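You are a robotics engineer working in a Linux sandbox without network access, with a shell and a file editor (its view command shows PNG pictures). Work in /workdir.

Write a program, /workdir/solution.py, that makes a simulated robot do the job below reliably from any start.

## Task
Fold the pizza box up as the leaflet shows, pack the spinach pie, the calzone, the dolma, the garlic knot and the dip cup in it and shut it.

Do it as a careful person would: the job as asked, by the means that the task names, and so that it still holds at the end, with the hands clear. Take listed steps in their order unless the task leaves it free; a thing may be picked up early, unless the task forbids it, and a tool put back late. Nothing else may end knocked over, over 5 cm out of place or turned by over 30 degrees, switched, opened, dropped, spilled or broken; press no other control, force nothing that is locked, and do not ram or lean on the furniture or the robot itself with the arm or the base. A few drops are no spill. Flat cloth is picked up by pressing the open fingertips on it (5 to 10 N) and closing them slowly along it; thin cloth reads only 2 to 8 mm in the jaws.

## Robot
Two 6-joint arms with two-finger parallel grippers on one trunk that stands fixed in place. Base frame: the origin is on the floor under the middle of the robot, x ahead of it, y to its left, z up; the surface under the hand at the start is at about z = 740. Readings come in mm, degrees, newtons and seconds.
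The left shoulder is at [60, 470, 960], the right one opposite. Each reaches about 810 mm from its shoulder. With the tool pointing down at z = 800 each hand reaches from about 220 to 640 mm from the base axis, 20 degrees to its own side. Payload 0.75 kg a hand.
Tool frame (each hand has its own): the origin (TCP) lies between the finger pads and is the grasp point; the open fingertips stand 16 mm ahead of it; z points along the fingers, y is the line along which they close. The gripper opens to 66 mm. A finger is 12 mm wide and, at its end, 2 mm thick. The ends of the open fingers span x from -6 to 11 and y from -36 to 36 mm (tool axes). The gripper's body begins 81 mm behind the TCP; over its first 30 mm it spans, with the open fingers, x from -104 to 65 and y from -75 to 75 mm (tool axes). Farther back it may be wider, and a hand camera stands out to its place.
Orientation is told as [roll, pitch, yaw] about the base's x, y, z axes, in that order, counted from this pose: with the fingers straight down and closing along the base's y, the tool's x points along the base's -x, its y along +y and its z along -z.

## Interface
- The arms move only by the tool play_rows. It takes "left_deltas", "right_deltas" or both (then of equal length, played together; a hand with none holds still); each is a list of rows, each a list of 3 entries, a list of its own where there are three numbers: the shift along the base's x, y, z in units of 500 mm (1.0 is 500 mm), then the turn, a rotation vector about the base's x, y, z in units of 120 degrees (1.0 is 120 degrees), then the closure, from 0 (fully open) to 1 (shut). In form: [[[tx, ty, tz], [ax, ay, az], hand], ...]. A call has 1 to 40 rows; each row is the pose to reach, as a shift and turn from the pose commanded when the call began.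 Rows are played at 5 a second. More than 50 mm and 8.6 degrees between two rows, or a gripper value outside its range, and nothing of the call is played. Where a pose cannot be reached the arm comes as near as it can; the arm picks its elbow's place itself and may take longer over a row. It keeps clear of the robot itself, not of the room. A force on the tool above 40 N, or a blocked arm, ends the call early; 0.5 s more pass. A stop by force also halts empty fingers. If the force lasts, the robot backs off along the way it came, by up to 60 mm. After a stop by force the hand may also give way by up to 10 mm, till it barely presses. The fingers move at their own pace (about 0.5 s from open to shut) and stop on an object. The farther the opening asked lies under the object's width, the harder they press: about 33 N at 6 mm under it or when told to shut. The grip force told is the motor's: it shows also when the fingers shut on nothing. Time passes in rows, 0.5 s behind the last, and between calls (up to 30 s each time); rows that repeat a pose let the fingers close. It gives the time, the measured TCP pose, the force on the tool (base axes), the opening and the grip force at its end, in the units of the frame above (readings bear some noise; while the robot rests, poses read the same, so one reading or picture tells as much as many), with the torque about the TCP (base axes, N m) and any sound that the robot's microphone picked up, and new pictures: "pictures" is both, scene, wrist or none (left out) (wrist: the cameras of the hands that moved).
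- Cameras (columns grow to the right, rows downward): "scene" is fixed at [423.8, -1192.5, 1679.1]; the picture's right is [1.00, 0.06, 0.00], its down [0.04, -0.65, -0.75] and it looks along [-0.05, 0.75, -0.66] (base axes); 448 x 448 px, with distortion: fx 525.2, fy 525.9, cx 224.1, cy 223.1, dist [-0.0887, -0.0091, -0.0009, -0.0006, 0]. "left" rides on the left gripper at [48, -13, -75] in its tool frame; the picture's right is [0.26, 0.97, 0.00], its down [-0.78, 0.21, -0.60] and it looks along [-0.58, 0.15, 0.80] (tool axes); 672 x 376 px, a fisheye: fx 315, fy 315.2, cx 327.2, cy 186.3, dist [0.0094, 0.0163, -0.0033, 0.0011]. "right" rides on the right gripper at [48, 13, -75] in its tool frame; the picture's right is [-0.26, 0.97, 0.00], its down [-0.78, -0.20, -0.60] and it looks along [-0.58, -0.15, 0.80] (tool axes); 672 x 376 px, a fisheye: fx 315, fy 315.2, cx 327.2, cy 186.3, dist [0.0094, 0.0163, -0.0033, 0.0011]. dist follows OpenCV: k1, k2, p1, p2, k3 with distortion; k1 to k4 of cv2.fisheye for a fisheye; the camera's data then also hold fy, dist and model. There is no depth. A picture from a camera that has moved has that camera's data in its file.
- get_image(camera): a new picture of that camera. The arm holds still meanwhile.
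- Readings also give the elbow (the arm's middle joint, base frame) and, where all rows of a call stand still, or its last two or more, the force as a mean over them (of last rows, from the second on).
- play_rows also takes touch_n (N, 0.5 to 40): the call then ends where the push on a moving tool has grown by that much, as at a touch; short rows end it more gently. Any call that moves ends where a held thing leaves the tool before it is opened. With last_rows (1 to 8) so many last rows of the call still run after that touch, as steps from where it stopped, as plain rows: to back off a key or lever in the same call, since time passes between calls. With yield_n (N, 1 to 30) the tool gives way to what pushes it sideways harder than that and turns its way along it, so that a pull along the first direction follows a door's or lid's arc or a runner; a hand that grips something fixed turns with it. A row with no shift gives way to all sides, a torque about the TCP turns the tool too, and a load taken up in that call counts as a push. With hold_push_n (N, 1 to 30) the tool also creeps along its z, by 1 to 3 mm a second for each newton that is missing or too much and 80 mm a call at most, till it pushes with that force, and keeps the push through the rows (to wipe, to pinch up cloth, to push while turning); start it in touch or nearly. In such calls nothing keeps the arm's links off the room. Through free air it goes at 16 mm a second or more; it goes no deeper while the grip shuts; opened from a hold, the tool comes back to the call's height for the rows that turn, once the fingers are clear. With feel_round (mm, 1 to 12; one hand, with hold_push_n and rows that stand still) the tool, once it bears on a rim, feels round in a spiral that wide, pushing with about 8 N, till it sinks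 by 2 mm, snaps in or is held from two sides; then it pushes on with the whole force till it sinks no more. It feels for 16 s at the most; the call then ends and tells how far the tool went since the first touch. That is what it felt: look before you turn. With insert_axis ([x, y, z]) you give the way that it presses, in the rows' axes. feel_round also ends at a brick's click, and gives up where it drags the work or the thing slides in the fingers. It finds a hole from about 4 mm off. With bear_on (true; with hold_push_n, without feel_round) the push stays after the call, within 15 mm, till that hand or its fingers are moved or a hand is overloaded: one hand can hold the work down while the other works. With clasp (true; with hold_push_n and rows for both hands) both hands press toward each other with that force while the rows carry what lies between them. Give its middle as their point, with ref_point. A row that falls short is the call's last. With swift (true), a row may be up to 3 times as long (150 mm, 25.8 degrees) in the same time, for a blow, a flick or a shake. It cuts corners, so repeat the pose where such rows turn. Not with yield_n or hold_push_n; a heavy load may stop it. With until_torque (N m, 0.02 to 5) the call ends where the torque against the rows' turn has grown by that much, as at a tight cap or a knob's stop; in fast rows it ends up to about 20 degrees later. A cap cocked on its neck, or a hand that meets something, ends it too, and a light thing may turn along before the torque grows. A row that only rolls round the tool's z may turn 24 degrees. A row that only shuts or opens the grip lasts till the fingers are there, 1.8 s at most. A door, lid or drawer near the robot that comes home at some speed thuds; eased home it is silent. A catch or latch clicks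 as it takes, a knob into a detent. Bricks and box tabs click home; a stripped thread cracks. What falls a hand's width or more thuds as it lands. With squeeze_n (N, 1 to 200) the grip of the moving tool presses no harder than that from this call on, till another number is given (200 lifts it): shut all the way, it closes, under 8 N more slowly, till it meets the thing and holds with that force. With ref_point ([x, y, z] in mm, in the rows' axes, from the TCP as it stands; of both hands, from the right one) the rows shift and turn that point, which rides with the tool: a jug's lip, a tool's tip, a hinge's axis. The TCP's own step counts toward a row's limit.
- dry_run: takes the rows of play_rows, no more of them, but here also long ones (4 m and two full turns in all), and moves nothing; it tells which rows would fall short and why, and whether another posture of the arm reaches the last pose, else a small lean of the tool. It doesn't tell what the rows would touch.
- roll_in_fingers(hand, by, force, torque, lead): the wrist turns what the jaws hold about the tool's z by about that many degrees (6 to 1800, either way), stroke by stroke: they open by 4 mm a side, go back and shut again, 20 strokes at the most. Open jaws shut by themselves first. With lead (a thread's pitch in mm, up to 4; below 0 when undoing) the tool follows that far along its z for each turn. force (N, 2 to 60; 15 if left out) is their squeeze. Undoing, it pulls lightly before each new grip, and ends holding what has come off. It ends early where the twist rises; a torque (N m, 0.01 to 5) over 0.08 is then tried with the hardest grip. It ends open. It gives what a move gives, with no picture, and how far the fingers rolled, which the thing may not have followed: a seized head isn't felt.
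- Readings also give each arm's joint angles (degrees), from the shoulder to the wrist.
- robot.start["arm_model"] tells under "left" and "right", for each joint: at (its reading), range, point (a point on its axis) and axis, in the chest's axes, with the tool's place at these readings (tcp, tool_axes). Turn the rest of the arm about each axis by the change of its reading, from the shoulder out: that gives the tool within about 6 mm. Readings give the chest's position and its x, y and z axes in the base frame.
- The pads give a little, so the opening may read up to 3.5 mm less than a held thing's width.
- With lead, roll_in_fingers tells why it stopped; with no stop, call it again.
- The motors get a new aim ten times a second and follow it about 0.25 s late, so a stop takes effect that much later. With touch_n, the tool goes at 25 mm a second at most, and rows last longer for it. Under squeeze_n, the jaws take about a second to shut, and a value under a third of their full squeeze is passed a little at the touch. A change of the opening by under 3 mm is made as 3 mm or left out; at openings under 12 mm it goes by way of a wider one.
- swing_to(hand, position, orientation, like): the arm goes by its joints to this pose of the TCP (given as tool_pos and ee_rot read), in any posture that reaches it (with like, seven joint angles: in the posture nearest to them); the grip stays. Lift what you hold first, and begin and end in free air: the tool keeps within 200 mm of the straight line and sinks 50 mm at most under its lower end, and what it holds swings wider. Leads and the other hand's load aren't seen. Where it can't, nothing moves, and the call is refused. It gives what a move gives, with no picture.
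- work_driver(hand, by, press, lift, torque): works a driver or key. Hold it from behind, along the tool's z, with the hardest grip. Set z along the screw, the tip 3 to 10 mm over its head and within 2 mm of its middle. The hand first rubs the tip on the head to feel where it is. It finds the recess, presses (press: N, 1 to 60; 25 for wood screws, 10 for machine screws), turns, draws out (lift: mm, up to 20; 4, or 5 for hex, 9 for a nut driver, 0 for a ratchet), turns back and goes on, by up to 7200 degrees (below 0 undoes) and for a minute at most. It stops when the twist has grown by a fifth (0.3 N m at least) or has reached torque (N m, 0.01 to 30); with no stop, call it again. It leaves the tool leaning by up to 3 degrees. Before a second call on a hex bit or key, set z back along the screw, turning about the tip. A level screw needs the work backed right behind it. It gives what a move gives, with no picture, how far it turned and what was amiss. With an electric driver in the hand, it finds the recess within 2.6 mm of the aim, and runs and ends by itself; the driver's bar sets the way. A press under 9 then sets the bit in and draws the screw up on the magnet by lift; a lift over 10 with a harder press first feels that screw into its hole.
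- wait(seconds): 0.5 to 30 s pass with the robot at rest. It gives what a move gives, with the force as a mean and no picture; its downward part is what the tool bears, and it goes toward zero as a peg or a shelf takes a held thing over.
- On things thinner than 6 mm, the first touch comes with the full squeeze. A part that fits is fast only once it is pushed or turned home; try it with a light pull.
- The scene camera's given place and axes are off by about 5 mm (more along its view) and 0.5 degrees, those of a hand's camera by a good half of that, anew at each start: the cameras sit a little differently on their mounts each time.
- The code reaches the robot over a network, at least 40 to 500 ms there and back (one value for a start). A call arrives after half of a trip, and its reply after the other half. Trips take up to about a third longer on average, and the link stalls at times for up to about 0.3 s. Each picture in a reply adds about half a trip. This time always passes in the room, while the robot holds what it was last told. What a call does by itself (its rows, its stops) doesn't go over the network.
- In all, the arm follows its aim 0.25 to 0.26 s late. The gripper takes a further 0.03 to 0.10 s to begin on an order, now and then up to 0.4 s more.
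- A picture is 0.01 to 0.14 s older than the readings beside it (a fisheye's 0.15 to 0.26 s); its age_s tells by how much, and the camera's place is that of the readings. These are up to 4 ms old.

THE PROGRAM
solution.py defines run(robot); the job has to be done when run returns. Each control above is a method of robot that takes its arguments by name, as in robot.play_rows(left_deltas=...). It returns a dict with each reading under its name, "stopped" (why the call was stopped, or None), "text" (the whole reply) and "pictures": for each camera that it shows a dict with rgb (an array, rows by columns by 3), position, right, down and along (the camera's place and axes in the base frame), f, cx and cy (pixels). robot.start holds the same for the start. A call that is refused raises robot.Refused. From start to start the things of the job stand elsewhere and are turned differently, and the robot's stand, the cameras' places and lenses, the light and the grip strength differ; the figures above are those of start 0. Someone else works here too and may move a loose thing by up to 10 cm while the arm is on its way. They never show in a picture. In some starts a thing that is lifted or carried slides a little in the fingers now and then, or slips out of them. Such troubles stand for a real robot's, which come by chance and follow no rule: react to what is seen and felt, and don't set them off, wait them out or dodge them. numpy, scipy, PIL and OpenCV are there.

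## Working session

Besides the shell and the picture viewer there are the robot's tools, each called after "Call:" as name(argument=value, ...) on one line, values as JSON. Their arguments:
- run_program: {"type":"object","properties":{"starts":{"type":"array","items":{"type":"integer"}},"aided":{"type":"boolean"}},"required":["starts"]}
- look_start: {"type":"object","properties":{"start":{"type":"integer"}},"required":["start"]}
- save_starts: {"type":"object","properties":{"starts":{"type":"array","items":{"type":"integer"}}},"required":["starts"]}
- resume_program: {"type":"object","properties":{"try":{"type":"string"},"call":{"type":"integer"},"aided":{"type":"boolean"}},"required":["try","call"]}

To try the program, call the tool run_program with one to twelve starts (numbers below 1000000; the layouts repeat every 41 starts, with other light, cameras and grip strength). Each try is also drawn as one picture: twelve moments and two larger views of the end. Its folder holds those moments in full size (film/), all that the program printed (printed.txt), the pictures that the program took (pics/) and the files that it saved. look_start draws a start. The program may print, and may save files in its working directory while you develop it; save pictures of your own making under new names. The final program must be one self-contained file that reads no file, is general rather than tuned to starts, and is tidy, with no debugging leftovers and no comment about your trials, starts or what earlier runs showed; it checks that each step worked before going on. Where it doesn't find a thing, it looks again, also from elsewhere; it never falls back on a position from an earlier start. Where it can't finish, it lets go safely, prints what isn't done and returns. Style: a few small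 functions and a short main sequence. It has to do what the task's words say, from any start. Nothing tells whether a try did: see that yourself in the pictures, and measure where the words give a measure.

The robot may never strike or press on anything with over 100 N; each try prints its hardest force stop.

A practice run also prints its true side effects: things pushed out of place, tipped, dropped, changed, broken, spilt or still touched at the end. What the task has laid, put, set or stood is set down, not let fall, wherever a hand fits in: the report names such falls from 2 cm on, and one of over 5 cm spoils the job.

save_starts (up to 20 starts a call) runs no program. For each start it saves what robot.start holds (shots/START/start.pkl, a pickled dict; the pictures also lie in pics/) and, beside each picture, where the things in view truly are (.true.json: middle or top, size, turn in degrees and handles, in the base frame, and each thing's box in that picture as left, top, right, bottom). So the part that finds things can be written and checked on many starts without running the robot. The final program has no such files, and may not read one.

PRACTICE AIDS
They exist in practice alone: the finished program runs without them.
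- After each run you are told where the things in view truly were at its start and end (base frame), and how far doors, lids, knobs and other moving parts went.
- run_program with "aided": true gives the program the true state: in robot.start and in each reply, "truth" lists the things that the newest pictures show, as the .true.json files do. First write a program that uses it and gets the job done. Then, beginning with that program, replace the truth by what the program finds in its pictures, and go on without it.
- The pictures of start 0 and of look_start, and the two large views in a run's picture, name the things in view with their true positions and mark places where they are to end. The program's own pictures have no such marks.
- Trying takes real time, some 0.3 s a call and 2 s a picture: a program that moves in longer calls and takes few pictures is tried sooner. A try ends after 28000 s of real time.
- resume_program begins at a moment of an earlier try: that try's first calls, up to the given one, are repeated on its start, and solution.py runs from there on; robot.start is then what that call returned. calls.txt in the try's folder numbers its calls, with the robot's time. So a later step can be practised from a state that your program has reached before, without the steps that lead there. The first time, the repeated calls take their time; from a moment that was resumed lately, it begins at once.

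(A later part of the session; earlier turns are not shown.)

View /workdir/dev/scenes0.png

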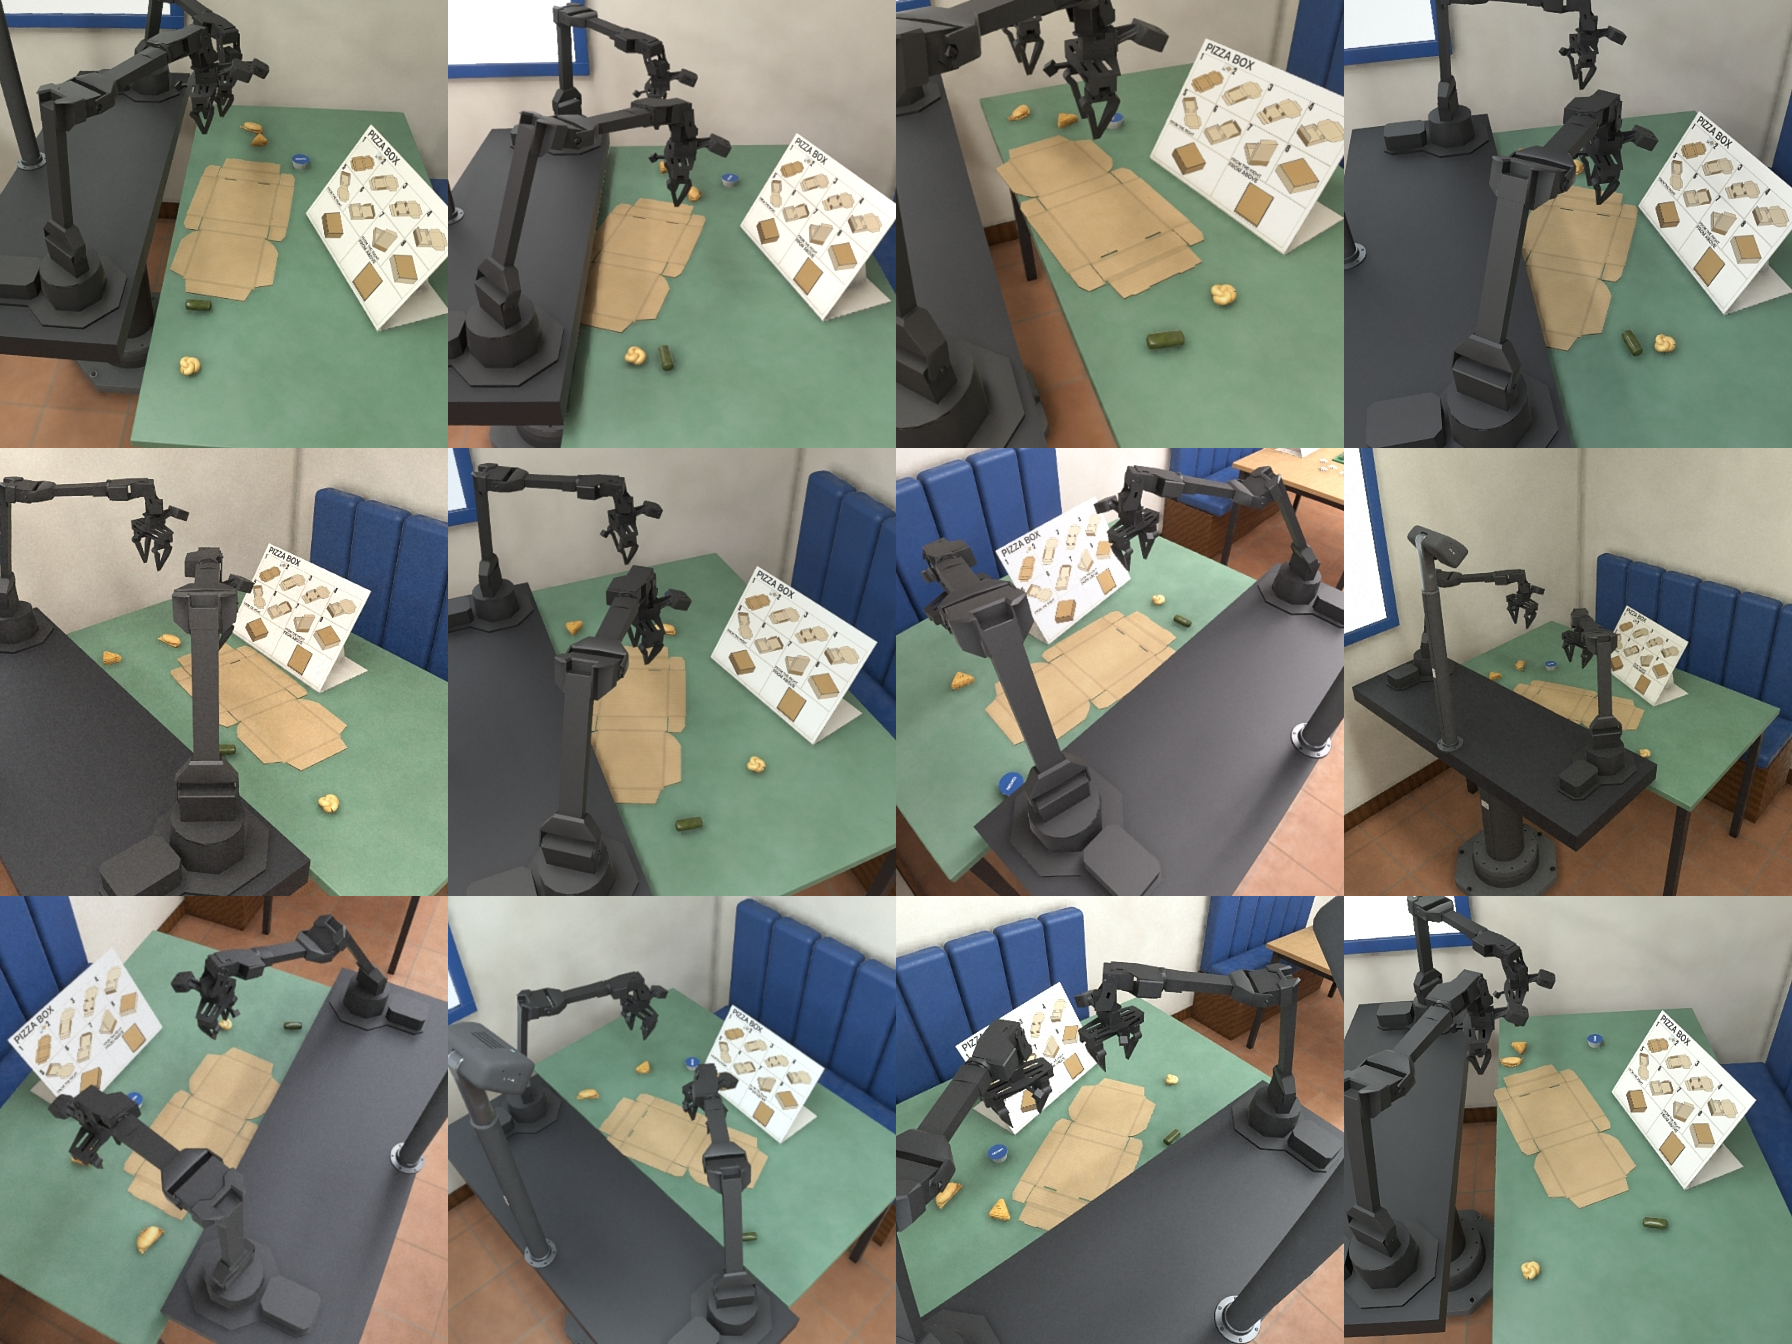

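View /workdir/dev/scenes1.png

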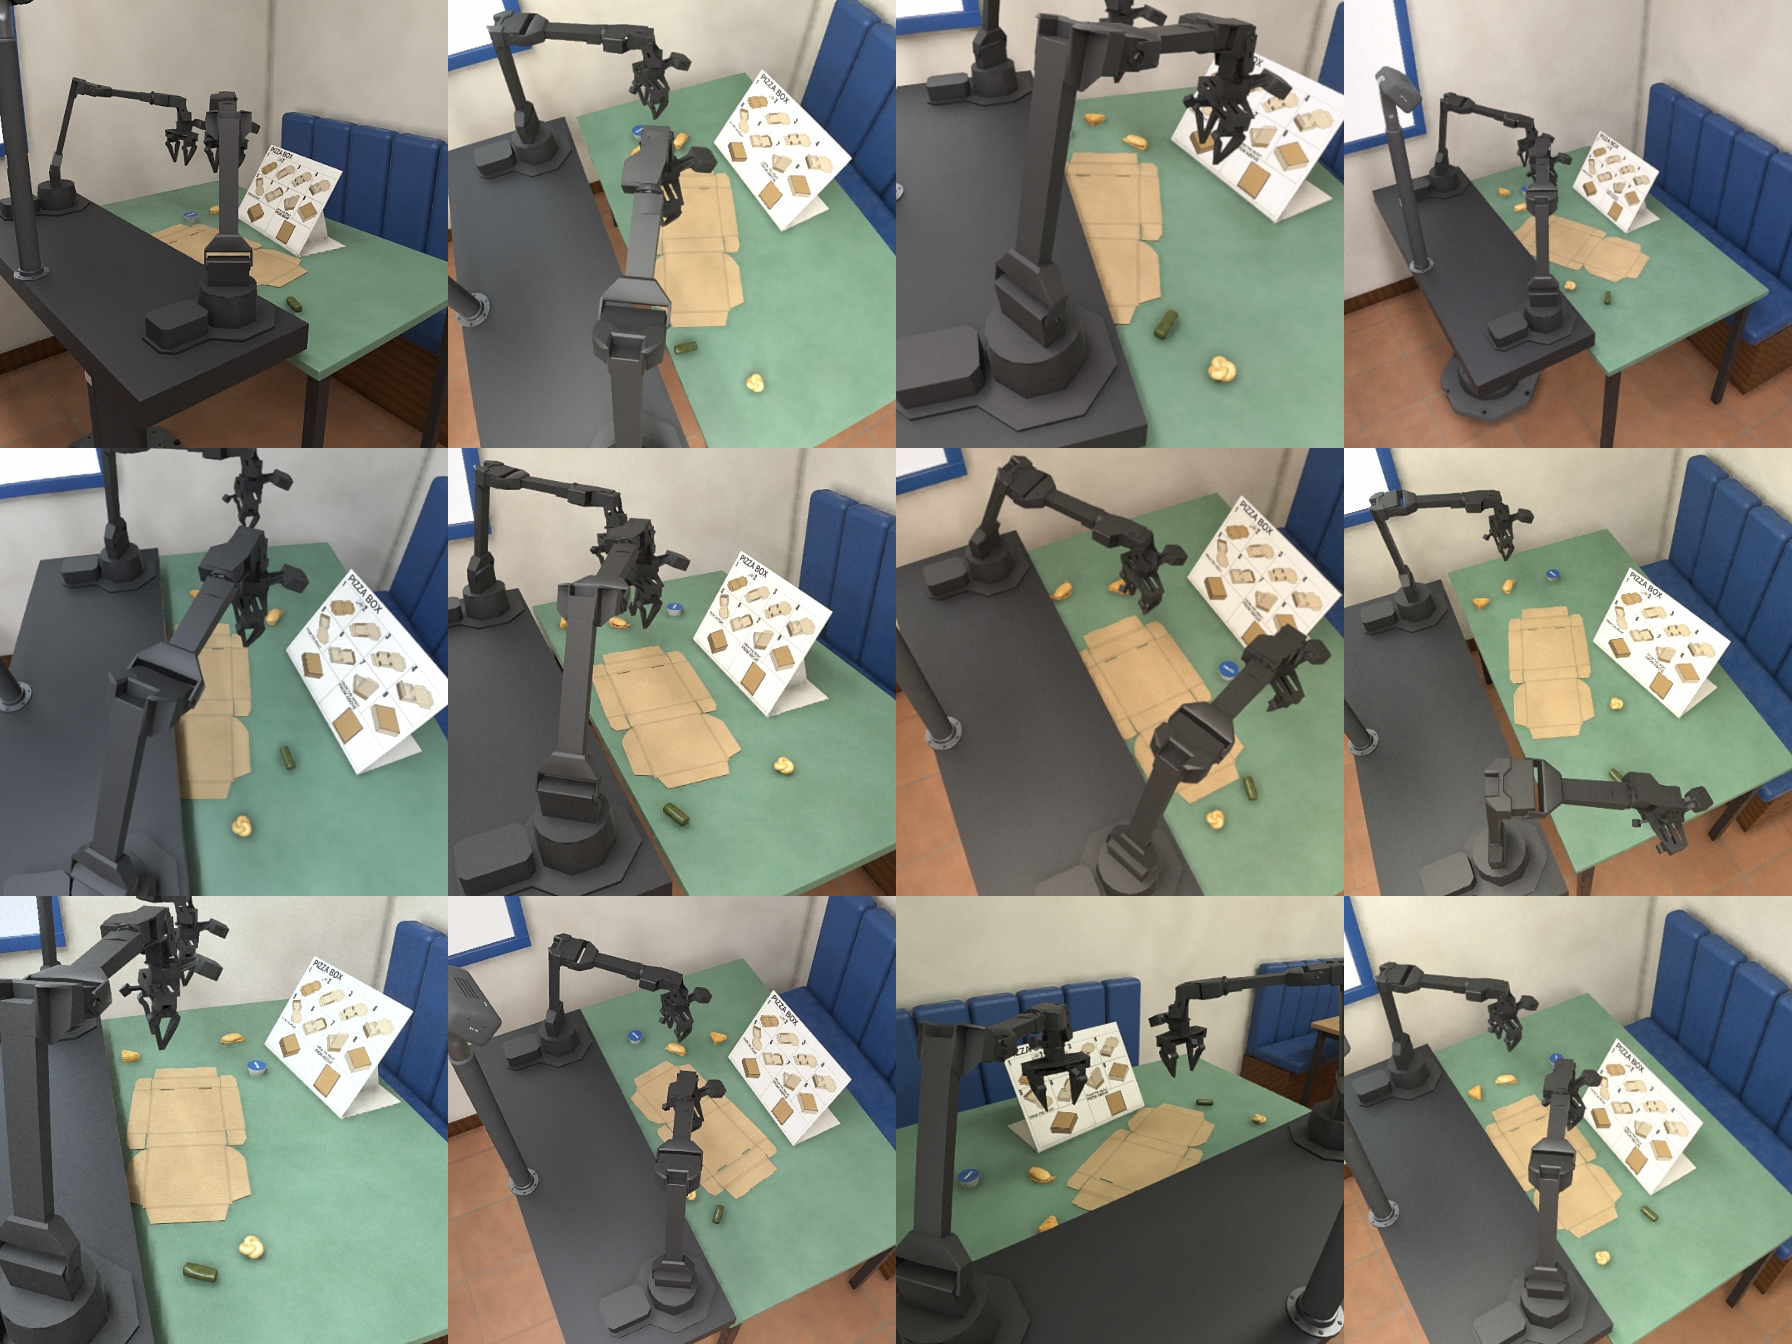

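```bash
cd /workdir; cat > dev/st2.py <<'E'
import json,glob,pickle,numpy as np
from collections import defaultdict
A=defaultdict(lambda: defaultdict(list))
for s in range(40):
    T={}
    for c in ['scene','left','right']:
        for t in json.load(open(f'shots/{s}/pics/000_{c}.true.json'))['things']:
            T.setdefault(t['name'],t)
    b=T['pizza box']
    # yaw refine
    y=np.radians(b['yaw']); R=np.array([[np.cos(y),-np.sin(y),0],[np.sin(y),np.cos(y),0],[0,0,1]])
    c=np.array(b['centre'])
    for n,t in T.items():
        if n.startswith('pizza box '):
            for k in ['centre','pivot','top']:
                if k in t: A[n][k].append(R.T@(np.array(t[k])-c))
            if 'handles' in t: A[n]['h'].append(R.T@(np.array(t['handles'][0])-c))
            if 'axis' in t: A[n]['axis'].append(R.T@np.array(t['axis']))
            if 'shut_open' in t: A[n]['so'].append(t['shut_open'])
    if 'leaflet' in T: print(s,T['leaflet'])
for n in A:
    print(n,len(list(A[n].values())[0]),{k:np.round(np.mean(v,0),1).tolist() for k,v in A[n].items()})
E
python3 dev/st2.py
```

```text
16 {'name': 'leaflet', 'centre': [656.0, -65.0, 873.0], 'size': [420.0, 193.0, 265.0], 'yaw': -81.0, 'tilt': 0, 'foot_top_z': [740.0, 1005.0], 'box': [285, 120, 459, 328]}
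pizza box inside 40 {'top': [0.0, 1.7, 2.0]}
pizza box right front ear 23 {'centre': [116.0, -122.4, 0.0], 'pivot': [116.8, -93.3, 0.0], 'h': [111.8, -145.1, 0.0], 'axis': [-1.0, 0.0, 0.0], 'so': [90.0, 0.0]}
pizza box front wall 33 {'centre': [0.1, -121.3, 0.0], 'pivot': [0.2, -96.6, 0.0], 'axis': [-1.0, -0.0, 0.0], 'so': [90.0, 0.0]}
pizza box wall top 35 {'centre': [0.2, -149.1, 0.0], 'pivot': [0.3, -145.5, 0.0], 'axis': [-1.0, -0.0, 0.0], 'so': [90.0, 0.0]}
pizza box inner wall 34 {'centre': [0.2, -176.6, 0.0], 'pivot': [0.2, -152.3, 0.0], 'h': [0.3, -192.6, 0.0], 'axis': [-1.0, -0.0, 0.0], 'so': [90.0, 0.0]}
pizza box right side 23 {'centre': [116.2, 0.1, 0.0], 'pivot': [91.6, 0.0, 0.0], 'axis': [0.0, -1.0, 0.0], 'so': [90.0, 0.0]}
pizza box left front ear 24 {'centre': [-115.8, -122.6, 0.0], 'pivot': [-116.7, -93.4, 0.0], 'h': [-105.8, -145.3, 0.0], 'axis': [-1.0, -0.0, 0.0], 'so': [90.0, 0.0]}
pizza box left side 19 {'centre': [-116.1, 0.1, 0.0], 'pivot': [-91.4, 0.2, 0.0], 'axis': [0.0, 1.0, 0.0], 'so': [90.0, 0.0]}
pizza box right back ear 30 {'centre': [115.9, 120.9, 0.0], 'pivot': [116.7, 93.2, 0.0], 'h': [111.6, 141.8, 0.0], 'axis': [1.0, 0.0, 0.0], 'so': [90.0, 0.0]}
pizza box back wall 35 {'centre': [-0.2, 121.2, 0.0], 'pivot': [-0.2, 96.7, 0.0], 'axis': [1.0, 0.0, 0.0], 'so': [90.0, 0.0]}
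pizza box left back ear 16 {'centre': [-116.2, 120.6, 0.0], 'pivot': [-116.9, 93.1, 0.0], 'h': [-106.5, 141.7, 0.0], 'axis': [1.0, 0.0, 0.0], 'so': [90.0, 0.0]}
pizza box left lid wing 18 {'centre': [-106.7, 240.5, 0.0], 'pivot': [-87.3, 237.2, 0.0], 'h': [-120.3, 251.5, 0.0], 'axis': [-0.0, 1.0, 0.0], 'so': [90.0, 0.0]}
pizza box lid 31 {'centre': [-0.7, 237.3, 0.0], 'pivot': [-0.4, 145.7, 0.0], 'axis': [1.0, 0.0, 0.0], 'so': [90.0, 0.0]}
pizza box right lid wing 29 {'centre': [105.7, 240.9, 0.0], 'pivot': [86.5, 237.6, 0.0], 'h': [119.4, 251.9, 0.0], 'axis': [0.0, -1.0, 0.0], 'so': [90.0, 0.0]}
pizza box lid flap 9 {'centre': [-1.7, 348.6, 0.0], 'pivot': [-1.7, 328.5, 0.0], 'h': [-1.7, 361.5, 0.0], 'axis': [1.0, 0.0, 0.0], 'so': [90.0, 0.0]}
```

```bash
cd /workdir; cat > dev/lib0.py <<'E'
import numpy as np, cv2, pickle
from scipy.spatial.transform import Rotation as Rot
R0=np.diag([-1.,1,-1])
def rpy(r,p,y): return Rot.from_euler('xyz',[r,p,y],degrees=True).as_matrix()@R0
def torpy(R): return Rot.from_matrix(R@R0).as_euler('xyz',degrees=True)
class Bot:
    def __init__(s,robot):
        s.r=robot; s.last=robot.start; s.cmd={}; s.g={}
        for h in('left','right'):
            s.cmd[h]=s.pose(h); s.g[h]=1-s.last[h+'_width']/66 if s.last[h+'_width']<64 else 0
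    def pose(s,h): return np.array(s.last[h+'_tool_pos']),rpy(*s.last[h+'_ee_rot'])
    def go(s,h,p,R,g=None,step=30,turn=6,hold=0,**kw):
        p0,Ra=s.cmd[h]; p=np.array(p,float)
        rv=Rot.from_matrix(R@Ra.T).as_rotvec(degrees=True)
        n=int(max(1,np.ceil(np.linalg.norm(p-p0)/step),np.ceil(np.linalg.norm(rv)/turn)))
        if g is not None: s.g[h]=g
        rows=[[((p-p0)*min(i,n)/n/500).tolist(),(rv*min(i,n)/n/120).tolist(),s.g[h]] for i in range(1,n+1+hold)]
        s.last=s.r.play_rows(**{h+'_deltas':rows},**kw)
        s.cmd[h]=(p,R)
        q,Q=s.pose(h)
        print(h,'cmd',p.round(1),torpy(R).round(1),'got',q,torpy(Q).round(1),'F',s.last[h+'_wrist_force'],s.last['stopped'])
        return s.last
E
cat dev/lib0.py > solution.py; cat >> solution.py <<'E'
def run(robot):
    b=Bot(robot)
    print(robot.start.keys())
    r=b.go('right',[300,-400,1050],rpy(0,0,0))
    print(r['text'])
    print(r.keys())
    for p,o in [([560,60,980],(0,-25,-7)),([600,40,940],(0,-25,-7)),([600,-60,940],(0,-25,-7)),([590,-160,940],(0,-25,-7)),([590,-60,880],(0,-25,-7)),([590,-160,880],(0,-25,-7)),([590,40,880],(0,-25,-7)),
                ([400,0,1000],(0,30,0)),([400,-200,1000],(0,30,0)),([400,100,900],(0,30,0)),([400,-100,900],(0,30,0))]:
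        b.go('left',p,rpy(*o),hold=2,pictures='both')
E
```

```text
(no output)
```

Call:
run_program(starts=[0], aided=true)

```text
start 0: the program ran to its end; ended at 29 s after 12 calls; force stops 0; side effects: none; picture: runs/004_start0/film.png
truly, at the start (base frame, mm): pizza box middle [398.0, -18.0, 741.0], turned 173.0 degrees; spinach pie middle [447.0, 289.0, 751.0], turned -113.0 degrees; pizza box inside top [398.0, -20.0, 743.0], turned 173.0 degrees; calzone middle [420.0, 380.0, 751.0], turned -29.0 degrees; dolma middle [316.0, -420.0, 750.0], turned 179.0 degrees; garlic knot middle [314.0, -585.0, 751.0], turned -111.0 degrees; dip cup middle [571.0, 173.0, 752.0], turned -172.0 degrees; pizza box right front ear middle [299.0, 118.0, 741.0], turned to -0.0 degrees (shut 90.0, open 0.0); pizza box front wall middle [414.0, 102.0, 741.0], turned to -0.0 degrees (shut 90.0, open 0.0); pizza box wall top middle [417.0, 130.0, 741.0], turned to -0.0 degrees (shut 90.0, open 0.0); pizza box inner wall middle [421.0, 157.0, 741.0], turned to 0.0 degrees (shut 90.0, open 0.0); pizza box right side middle [283.0, -3.0, 741.0], turned to 0.0 degrees (shut 90.0, open 0.0); pizza box left front ear middle [529.0, 88.0, 741.0], turned to -0.0 degrees (shut 90.0, open 0.0); pizza box left side middle [513.0, -33.0, 741.0], turned to 0.0 degrees (shut 90.0, open 0.0); pizza box right back ear middle [267.0, -123.0, 741.0], turned to 0.0 degrees (shut 90.0, open 0.0); pizza box back wall middle [382.0, -138.0, 741.0], turned to -0.0 degrees (shut 90.0, open 0.0)
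truly, at the end (base frame, mm): pizza box middle [398.0, -18.0, 741.0], turned 173.0 degrees; spinach pie middle [447.0, 289.0, 751.0], turned -113.0 degrees; pizza box inside top [398.0, -20.0, 743.0], turned 173.0 degrees; calzone middle [420.0, 380.0, 751.0], turned -29.0 degrees; dolma middle [316.0, -420.0, 750.0], turned 179.0 degrees; garlic knot middle [314.0, -585.0, 751.0], turned -111.0 degrees; dip cup middle [571.0, 173.0, 752.0], turned -172.0 degrees; pizza box inner wall middle [421.0, 157.0, 741.0], turned to 0.0 degrees (shut 90.0, open 0.0); pizza box wall top middle [417.0, 130.0, 741.0], turned to -0.0 degrees (shut 90.0, open 0.0); pizza box right front ear middle [299.0, 118.0, 741.0], turned to -0.0 degrees (shut 90.0, open 0.0); pizza box front wall middle [414.0, 102.0, 741.0], turned to -0.0 degrees (shut 90.0, open 0.0); pizza box left front ear middle [529.0, 88.0, 741.0], turned to -0.0 degrees (shut 90.0, open 0.0); pizza box right side middle [283.0, -3.0, 741.0], turned to 0.0 degrees (shut 90.0, open 0.0); pizza box lid flap middle [353.0, -364.0, 741.0], turned to 0.0 degrees (shut 90.0, open 0.0); pizza box left side middle [513.0, -33.0, 741.0], turned to 0.0 degrees (shut 90.0, open 0.0); pizza box lid middle [367.0, -253.0, 741.0], turned to 0.0 degrees (shut 90.0, open 0.0)
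truly, parts that move: pizza box right front ear turns from 90 (shut) to 0 (open) degrees: -0 at the start, -0 to -0 on the way, -0 at the end; pizza box front wall turns from 90 (shut) to 0 (open) degrees: -0 at the start, -0 to -0 on the way, -0 at the end; pizza box wall top turns from 90 (shut) to 0 (open) degrees: -0 at the start, -0 to -0 on the way, -0 at the end; pizza box inner wall turns from 90 (shut) to 0 (open) degrees: 0 at the start, 0 to 0 on the way, 0 at the end; pizza box right side turns from 90 (shut) to 0 (open) degrees: 0 at the start, 0 to 0 on the way, 0 at the end; pizza box left front ear turns from 90 (shut) to 0 (open) degrees: -0 at the start, -0 to -0 on the way, -0 at the end; pizza box left side turns from 90 (shut) to 0 (open) degrees: 0 at the start, 0 to 0 on the way, 0 at the end; pizza box right back ear turns from 90 (shut) to 0 (open) degrees: 0 at the start, 0 to 0 on the way, 0 at the end
 300. -400. 1050.] [0. 0. 0.] got [ 300.  -399.8 1054.4] [ 0.5  0.2 -0. ] F [3.0, 0.4, 1.5] None
time: 2.5
left_tool_pos: [337.0, 101.5, 974.7]
left_ee_rot: [0.8, 0.8, -0.2]
left_wrist_force: [0.0, 1.4, 0.0]
left_wrist_torque: [-0.02, -0.09, 0.03]
left_width: 66.0
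left_gripper_force: 0.1
left_joint angles: [53.0, 22.0, 0.0, 75.9, 0.2, 83.2, 52.7]
left_elbow: [161.1, 335.8, 1216.0]
right_tool_pos: [300.0, -399.8, 1054.4]
right_ee_rot: [0.5, 0.2, 0.0]
right_wrist_force: [3.0, 0.4, 1.5]
right_wrist_torque: [-0.14, 0.08, -0.04]
right_width: 66.0
right_gripper_force: 0.1
right_joint angles: [15.9, -20.5, 0.0, 112.0, 0.5, 88.6, 15.8]
right_elbow: [12.1, -484.0, 1262.0]
right joints allow a turn about the tool's z of: [160.0, -190.0]
chest position: [-0.1, -0.0, 960.1]
chest axes: [[1.0, 0.0, 0.0], [0.0, 1.0, 0.0], [0.0, 0.0, 1.0]]
dict_keys(['stopped', 'text', 'time', 'left_tool_pos', 'left_ee_rot', 'left_wrist_force', 'left_wrist_torque', 'left_width', 'left_gripper_force', 'left_joint angles', 'left_elbow', 'right_tool_pos', 'right_ee_rot', 'right_wrist_force', 'right_wrist_torque', 'right_width', 'right_gripper_force', 'right_joint angles', 'right_elbow', "right joints allow a turn about the tool's z of", 'chest position', 'chest axes', 'truth', 'pictures'])
left cmd [560.  60. 980.] [  0. -25.  -7.] got [550.3  62.5 977.7] [ -0.6 -23.5  -6.9] F [-4.0, 4.5, -0.1] None
left cmd [600.  40. 940.] [  0. -25.  -7.] got [550.6  61.9 976.5] [ -0.7 -23.5  -6.9] F [-3.5, 3.8, 0.1] None
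left cmd [600. -60. 940.] [  0. -25.  -7.] got [551.1  61.9 975.7] [ -0.7 -23.5  -6.8] F [-2.3, 3.6, 0.1] None
left cmd [ 590. -160.  940.] [  0. -25.  -7.] got [550.2  60.6 974.9] [ -0.6 -23.5  -6.9] F [-2.3, 2.9, 0.6] None
left cmd [590. -60. 880.] [  0. -25.  -7.] got [548.2 161.2 901.9] [  0.1 -22.5  -7. ] F [8.1, -5.8, -0.8] None
left cmd [ 590. -160.  880.] [  0. -25.  -7.] got [545.3  61.9 912.1] [ -0.6 -23.4  -7.1] F [-8.6, 7.0, 0.6] None
left cmd [590.  40. 880.] [  0. -25.  -7.] got [546.8 262.9 905.5] [ -0.4 -22.5  -6.7] F [6.5, -3.7, -1.9] None
left cmd [ 400.    0. 1000.] [ 0. 30.  0.] got [ 358.7  220.2 1038.1] [-0.  30.8  0.8] F [-5.6, 3.0, -3.7] None
left cmd [ 400. -200. 1000.] [ 0. 30.  0.] got [ 357.8  101.2 1037.9] [ 0.2 30.8  0.8] F [-8.3, 7.4, -2.9] None
left cmd [400. 100. 900.] [ 0. 30.  0.] got [358.5 401.  933.5] [-0.7 31.8  0.6] F [5.7, -0.3, -0.5] None
left cmd [ 400. -100.  900.] [ 0. 30.  0.] got [358.  206.9 936.5] [-0.3 30.8  0.6] F [-5.8, 3.2, 0.0] None
```

```bash
cd /workdir; ls runs/004_start0 runs/004_start0/pics runs/004_start0/film; cat runs/004_start0/calls.txt
```

```text
runs/004_start0:
calls.txt
film
film.png
pics
printed.txt
solution.py

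runs/004_start0/film:
00_0s.png
01_5s.png
02_6s.png
03_8s.png
04_9s.png
05_11s.png
06_17s.png
07_20s.png
08_22s.png
09_26s.png
10_29s.png
11_29s.png

runs/004_start0/pics:
000_left.json
000_left.png
000_right.json
000_right.png
000_scene.json
000_scene.png
002_left.json
002_left.png
002_scene.json
002_scene.png
003_left.json
003_left.png
003_scene.json
003_scene.png
004_left.json
004_left.png
004_scene.json
004_scene.png
005_left.json
005_left.png
005_scene.json
005_scene.png
006_left.json
006_left.png
006_scene.json
006_scene.png
007_left.json
007_left.png
007_scene.json
007_scene.png
008_left.json
008_left.png
008_scene.json
008_scene.png
009_left.json
009_left.png
009_scene.json
009_scene.png
010_left.json
010_left.png
010_scene.json
010_scene.png
011_left.json
011_left.png
011_scene.json
011_scene.png
012_left.json
012_left.png
012_scene.json
012_scene.png
1 2.5 s play_rows
2 5.0 s play_rows
3 6.3 s play_rows
4 7.6 s play_rows
5 8.8 s play_rows
6 11.3 s play_rows
7 13.6 s play_rows
8 16.5 s play_rows
9 20.0 s play_rows
10 22.1 s play_rows
11 25.8 s play_rows
12 28.7 s play_rows
```

View /workdir/runs/004_start0/film.png

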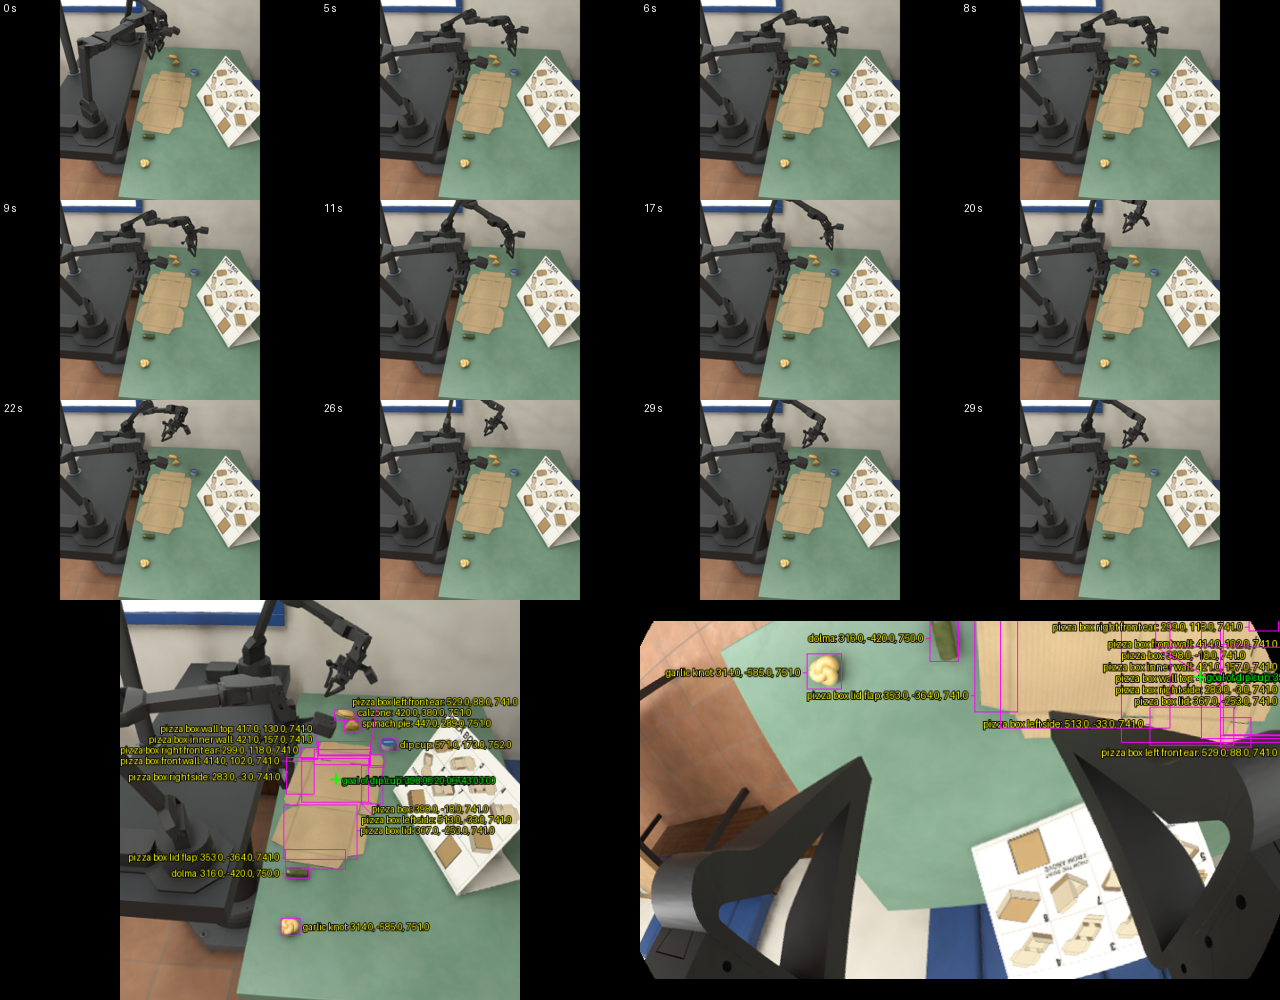

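```bash
cd /workdir; python3 -c "
from PIL import Image
ims=[Image.open(f'runs/004_start0/pics/{i:03d}_left.png').rotate(180) for i in (2,6,7,9,10,12)]
W=Image.new('RGB',(672*2,376*3))
for i,m in enumerate(ims): W.paste(m,(672*(i%2),376*(i//2)))
W.save('dev/v.png')"
```

```text
(no output)
```

View /workdir/dev/v.png

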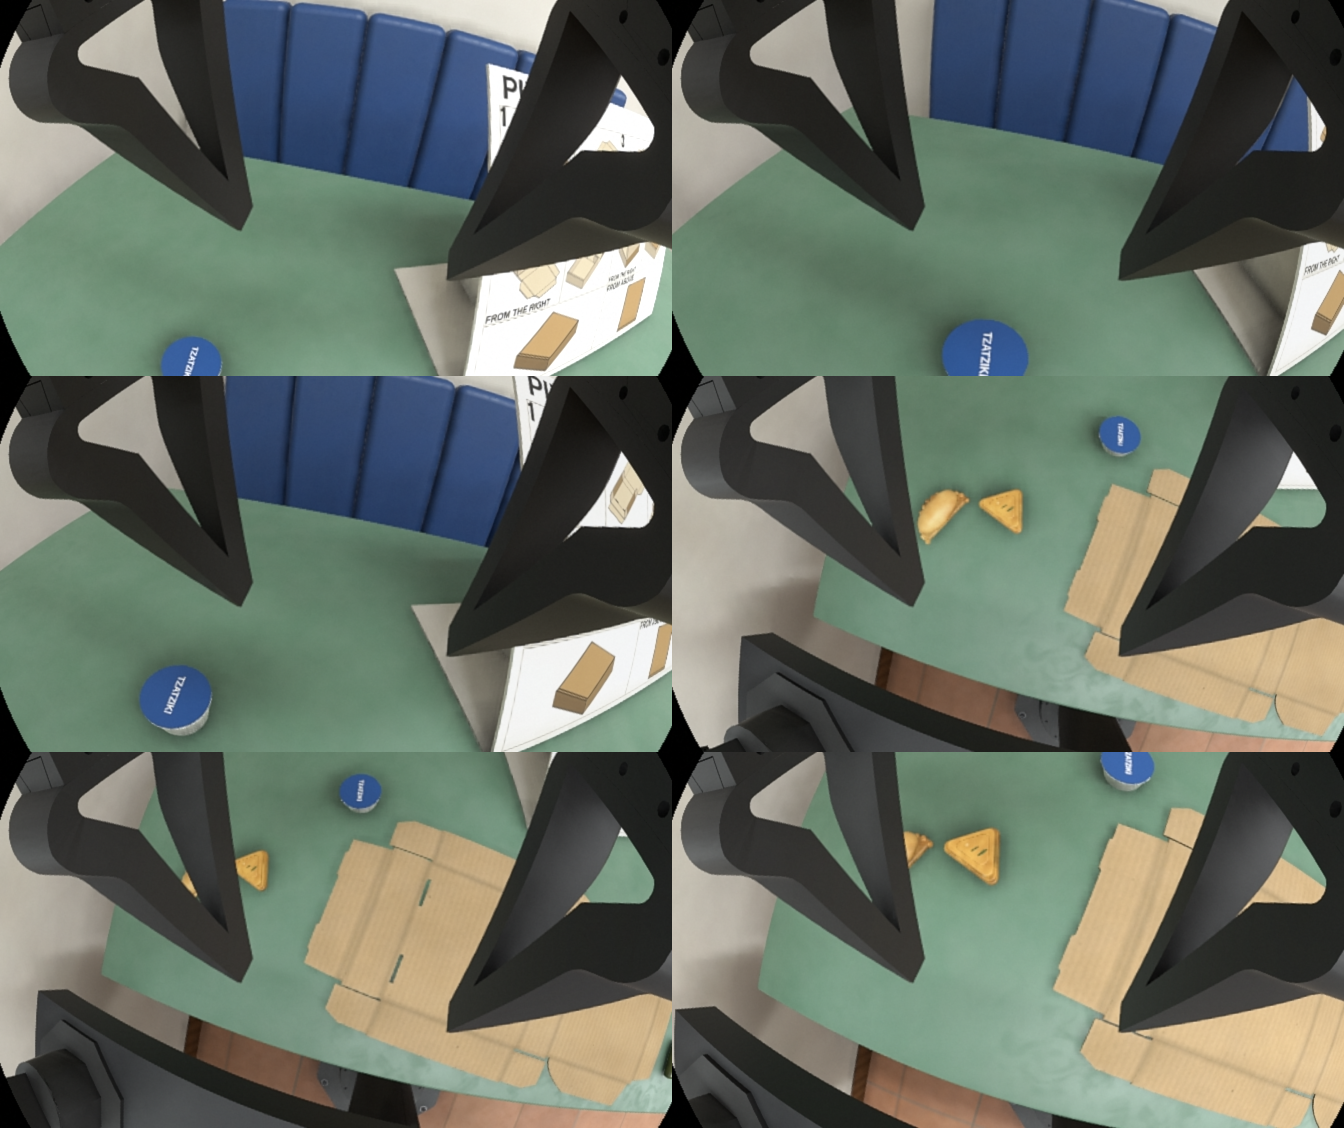

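```bash
cd /workdir; python3 -c "
import cv2,scipy,numpy,PIL;print(cv2.__version__,scipy.__version__,numpy.__version__)
import importlib
for m in ['matplotlib','numba','skimage','sklearn']:
    print(m, importlib.util.find_spec(m) is not None)
"; which gcc cc g++
cat > dev/kin.py <<'E'
import numpy as np, pickle
from scipy.spatial.transform import Rotation as Rot
R0=np.diag([-1.,1,-1])
def rpy(r,p,y): return Rot.from_euler('xyz',[r,p,y],degrees=True).as_matrix()@R0
def torpy(R): return Rot.from_matrix(R@R0).as_euler('xyz',degrees=True)
def fk(m,q,chest=np.array([0,0,960.])):
    R=np.eye(3);t=np.zeros(3)
    pts=[]
    for a,at,p,ax in zip(q,m['at'],m['point'],m['axis']):
        p=np.array(p);ax=np.array(ax)
        pts.append(R@p+t+chest)
        if not ax.any(): continue
        Q=Rot.from_rotvec(ax/np.linalg.norm(ax)*np.radians(a-at)).as_matrix()
        t=R@(p-Q@p)+t; R=R@Q
    return R@np.array(m['tcp'])+t+chest, R@np.array(m['tool_axes']).T, np.array(pts)
if __name__=='__main__':
    np.set_printoptions(suppress=True,precision=2)
    for s in (0,1,5):
        d=pickle.load(open(f'shots/{s}/start.pkl','rb'))
        for h in('left','right'):
            m=d['arm_model'][h]
            p,R,pts=fk(m,[0]*7); print(h,p,R.T.round(3).tolist(),pts.round(1).tolist())
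    d=pickle.load(open(f'shots/0/start.pkl','rb'))
    p,R,_=fk(d['arm_model']['right'],[15.9, -20.5, 0.0, 112.0, 0.5, 88.6, 15.8]);print(p,torpy(R))
E
python3 dev/kin.py
```

```text
4.12.0 1.16.1 2.3.5
matplotlib False
numba False
skimage False
sklearn False
left [ 119.59  469.95 1759.78] [[1.0, -0.001, 0.001], [0.001, 1.0, 0.0], [-0.001, -0.0, 1.0]] [[60.0, 470.0, 912.0], [60.0, 470.0, 960.0], [60.0, 470.0, 960.0], [119.5, 470.1, 1260.0], [119.6, 470.0, 1460.0], [119.6, 470.0, 1560.1], [119.7, 470.0, 1664.8]]
right [ 119.51 -469.98 1759.71] [[1.0, 0.001, 0.001], [-0.001, 1.0, -0.0], [-0.001, 0.0, 1.0]] [[60.0, -470.0, 912.0], [60.0, -470.0, 960.0], [60.0, -470.0, 960.0], [119.6, -470.0, 1260.0], [119.6, -470.0, 1460.0], [119.6, -470.0, 1560.0], [119.6, -470.0, 1664.7]]
left [ 119.41  469.96 1759.69] [[1.0, -0.001, 0.001], [0.001, 1.0, 0.0], [-0.001, 0.0, 1.0]] [[60.0, 470.0, 912.0], [60.0, 470.0, 960.0], [60.0, 470.0, 960.0], [119.5, 470.0, 1260.0], [119.5, 470.0, 1460.0], [119.5, 470.0, 1560.0], [119.5, 470.0, 1664.7]]
right [ 119.46 -469.95 1759.74] [[1.0, 0.001, 0.001], [-0.001, 1.0, 0.0], [-0.001, -0.0, 1.0]] [[60.0, -470.0, 911.9], [60.0, -470.0, 960.0], [60.0, -470.0, 960.0], [119.5, -470.0, 1260.0], [119.4, -470.0, 1460.0], [119.5, -470.0, 1560.0], [119.5, -470.0, 1664.7]]
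left [ 119.5   469.94 1759.76] [[1.0, -0.001, 0.001], [0.001, 1.0, 0.0], [-0.001, -0.0, 1.0]] [[60.0, 470.0, 912.0], [60.0, 470.0, 960.0], [60.0, 470.0, 960.0], [119.5, 470.0, 1260.0], [119.5, 470.0, 1460.0], [119.5, 470.0, 1560.0], [119.6, 470.0, 1664.8]]
right [ 119.45 -470.04 1759.68] [[1.0, 0.001, 0.001], [-0.001, 1.0, -0.0], [-0.001, -0.0, 1.0]] [[60.0, -470.0, 912.0], [60.0, -470.0, 960.0], [60.0, -470.0, 960.0], [119.6, -470.0, 1260.0], [119.6, -470.0, 1460.0], [119.6, -470.0, 1559.9], [119.5, -470.0, 1664.7]]
[ 300.31 -399.74 1054.29] [0.46 0.18 0.05]which: no gcc in (/usr/local/sbin:/usr/local/bin:/usr/sbin:/usr/bin:/sbin:/bin)
which: no cc in (/usr/local/sbin:/usr/local/bin:/usr/sbin:/usr/bin:/sbin:/bin)
which: no g++ in (/usr/local/sbin:/usr/local/bin:/usr/sbin:/usr/bin:/sbin:/bin)
```

```bash
cd /workdir; cat > dev/geo.py <<'E'
import numpy as np, cv2, json, pickle
from scipy.spatial.transform import Rotation as Rot
np.set_printoptions(suppress=True,precision=2,linewidth=200)
R0=np.diag([-1.,1,-1])
def rpy(r,p,y): return Rot.from_euler('xyz',[r,p,y],degrees=True).as_matrix()@R0
def torpy(R): return Rot.from_matrix(R@R0).as_euler('xyz',degrees=True)
def Rx(a): a=np.radians(a);c,s=np.cos(a),np.sin(a);return np.array([[1,0,0],[0,c,-s],[0,s,c]])
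def Ry(a): a=np.radians(a);c,s=np.cos(a),np.sin(a);return np.array([[c,0,s],[0,1,0],[-s,0,c]])
def Rz(a): a=np.radians(a);c,s=np.cos(a),np.sin(a);return np.array([[c,-s,0],[s,c,0],[0,0,1]])
def unit(v): v=np.asarray(v,float);return v/np.linalg.norm(v,axis=-1,keepdims=True)
SH={'left':np.array([60,470,960.]),'right':np.array([60,-470,960.])}
L1=np.hypot(59.5,300);A1=np.degrees(np.arctan2(59.5,300));L2=300.;L3=199.7
def ik(h,p,R):
    """joint angles q1,q2,q4,q5,q6,q7 and spare reach (mm)"""
    w=np.asarray(p)-L3*R[:,2]-SH[h]
    q1=np.degrees(np.arctan2(w[1],w[0])); r=np.hypot(w[0],w[1]); d=np.linalg.norm(w)
    spare=L1+L2-d; dd=min(d,L1+L2-1e-6)
    e=np.degrees(np.arccos(np.clip((dd*dd-L1*L1-L2*L2)/(2*L1*L2),-1,1)))
    a=np.degrees(np.arctan2(r,w[2])-np.arctan2(L2*np.sin(np.radians(e)),L1+L2*np.cos(np.radians(e))))
    q2=a-A1;q4=e+A1
    W=(Rz(q1)@Ry(q2+q4)).T@R
    q6=np.degrees(np.arccos(np.clip(W[2,2],-1,1)));q5=np.degrees(np.arctan2(W[1,2],W[0,2]));q7=np.degrees(np.arctan2(W[2,1],-W[2,0]))
    s=-1 if h=='left' else 1
    return np.array([s*q1,q2,q4,s*q5,q6,s*q7]),spare
def camR(c): return np.array([c['right'],c['down'],c['along']]).T
def project(c,P):
    X=(np.asarray(P,float)-np.asarray(c['position']))@camR(c)
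    k=c['dist']
    if c['model']=='fisheye':
        r=np.hypot(X[...,0],X[...,1])+1e-9;t=np.arctan2(r,X[...,2]);t2=t*t
        s=t*(1+t2*(k[0]+t2*(k[1]+t2*(k[2]+t2*k[3]))))/r
        x,y=X[...,0]*s,X[...,1]*s
    else:
        a,b=X[...,0]/X[...,2],X[...,1]/X[...,2];r2=a*a+b*b
        s=1+r2*(k[0]+r2*(k[1]+r2*k[4]))
        x=a*s+2*k[2]*a*b+k[3]*(r2+2*a*a);y=b*s+k[2]*(r2+2*b*b)+2*k[3]*a*b
    return np.stack([c['f']*x+c['cx'],c['fy']*y+c['cy']],-1)
def rays(c,uv):
    uv=np.asarray(uv,float);x=(uv[...,0]-c['cx'])/c['f'];y=(uv[...,1]-c['cy'])/c['fy'];k=c['dist']
    if c['model']=='fisheye':
        d=np.hypot(x,y)+1e-9;t=d.copy()
        for _ in range(10):
            t2=t*t;t=d/(1+t2*(k[0]+t2*(k[1]+t2*(k[2]+t2*k[3]))))
        v=np.stack([x/d*np.sin(t),y/d*np.sin(t),np.cos(t)],-1)
    else:
        a,b=x.copy(),y.copy()
        for _ in range(10):
            r2=a*a+b*b;s=1+r2*(k[0]+r2*(k[1]+r2*k[4]))
            a,b=(x-2*k[2]*a*b-k[3]*(r2+2*a*a))/s,(y-k[2]*(r2+2*b*b)-2*k[3]*a*b)/s
        v=unit(np.stack([a,b,np.ones_like(a)],-1))
    return v@camR(c).T
def onplane(c,uv,z):
    v=rays(c,uv);p=np.asarray(c['position']);return p+v*((z-p[2])/v[...,2])[...,None]
def loadpic(path):
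    c=json.load(open(path+'.json'));c['rgb']=cv2.imread(path+'.png')[...,::-1].copy();return c
E
cd dev; python3 -c "
from geo import *
print(ik('right',[300,-399.8,1054.4],rpy(.5,.2,0)))
print(ik('left',[337.2,101.2,974.5],rpy(.7,.7,-.2)))
c=pickle.load(open('../shots/0/start.pkl','rb'))['pictures']['scene']
print(onplane(c,[[306,212],[378,330]],741), onplane(c,[[371,125]],1005))
print(onplane(c,[[132,443],[198,106],[407,113]],740))
"; cd ..; python3 -c "
from PIL import Image
import pickle
im=Image.fromarray(pickle.load(open('shots/0/start.pkl','rb'))['pictures']['scene']['rgb']).resize((1344,1344),Image.BICUBIC).save('dev/v.png')"
```

```text
(array([ 15.88, -20.56, 112.03,   0.54,  88.59,  15.86]), np.float64(219.69444349956854))
(array([53.01, 22.03, 75.94,  0.14, 83.01, 52.79]), np.float64(94.0939254820546))
[[ 579.28  -53.88  741.  ]
 [ 719.68 -455.67  741.  ]] [[ 719.02  -18.99 1005.  ]]
[[ 222.92 -749.08  740.  ]
 [ 215.15  534.16  740.  ]
 [ 982.62  540.91  740.  ]]
```

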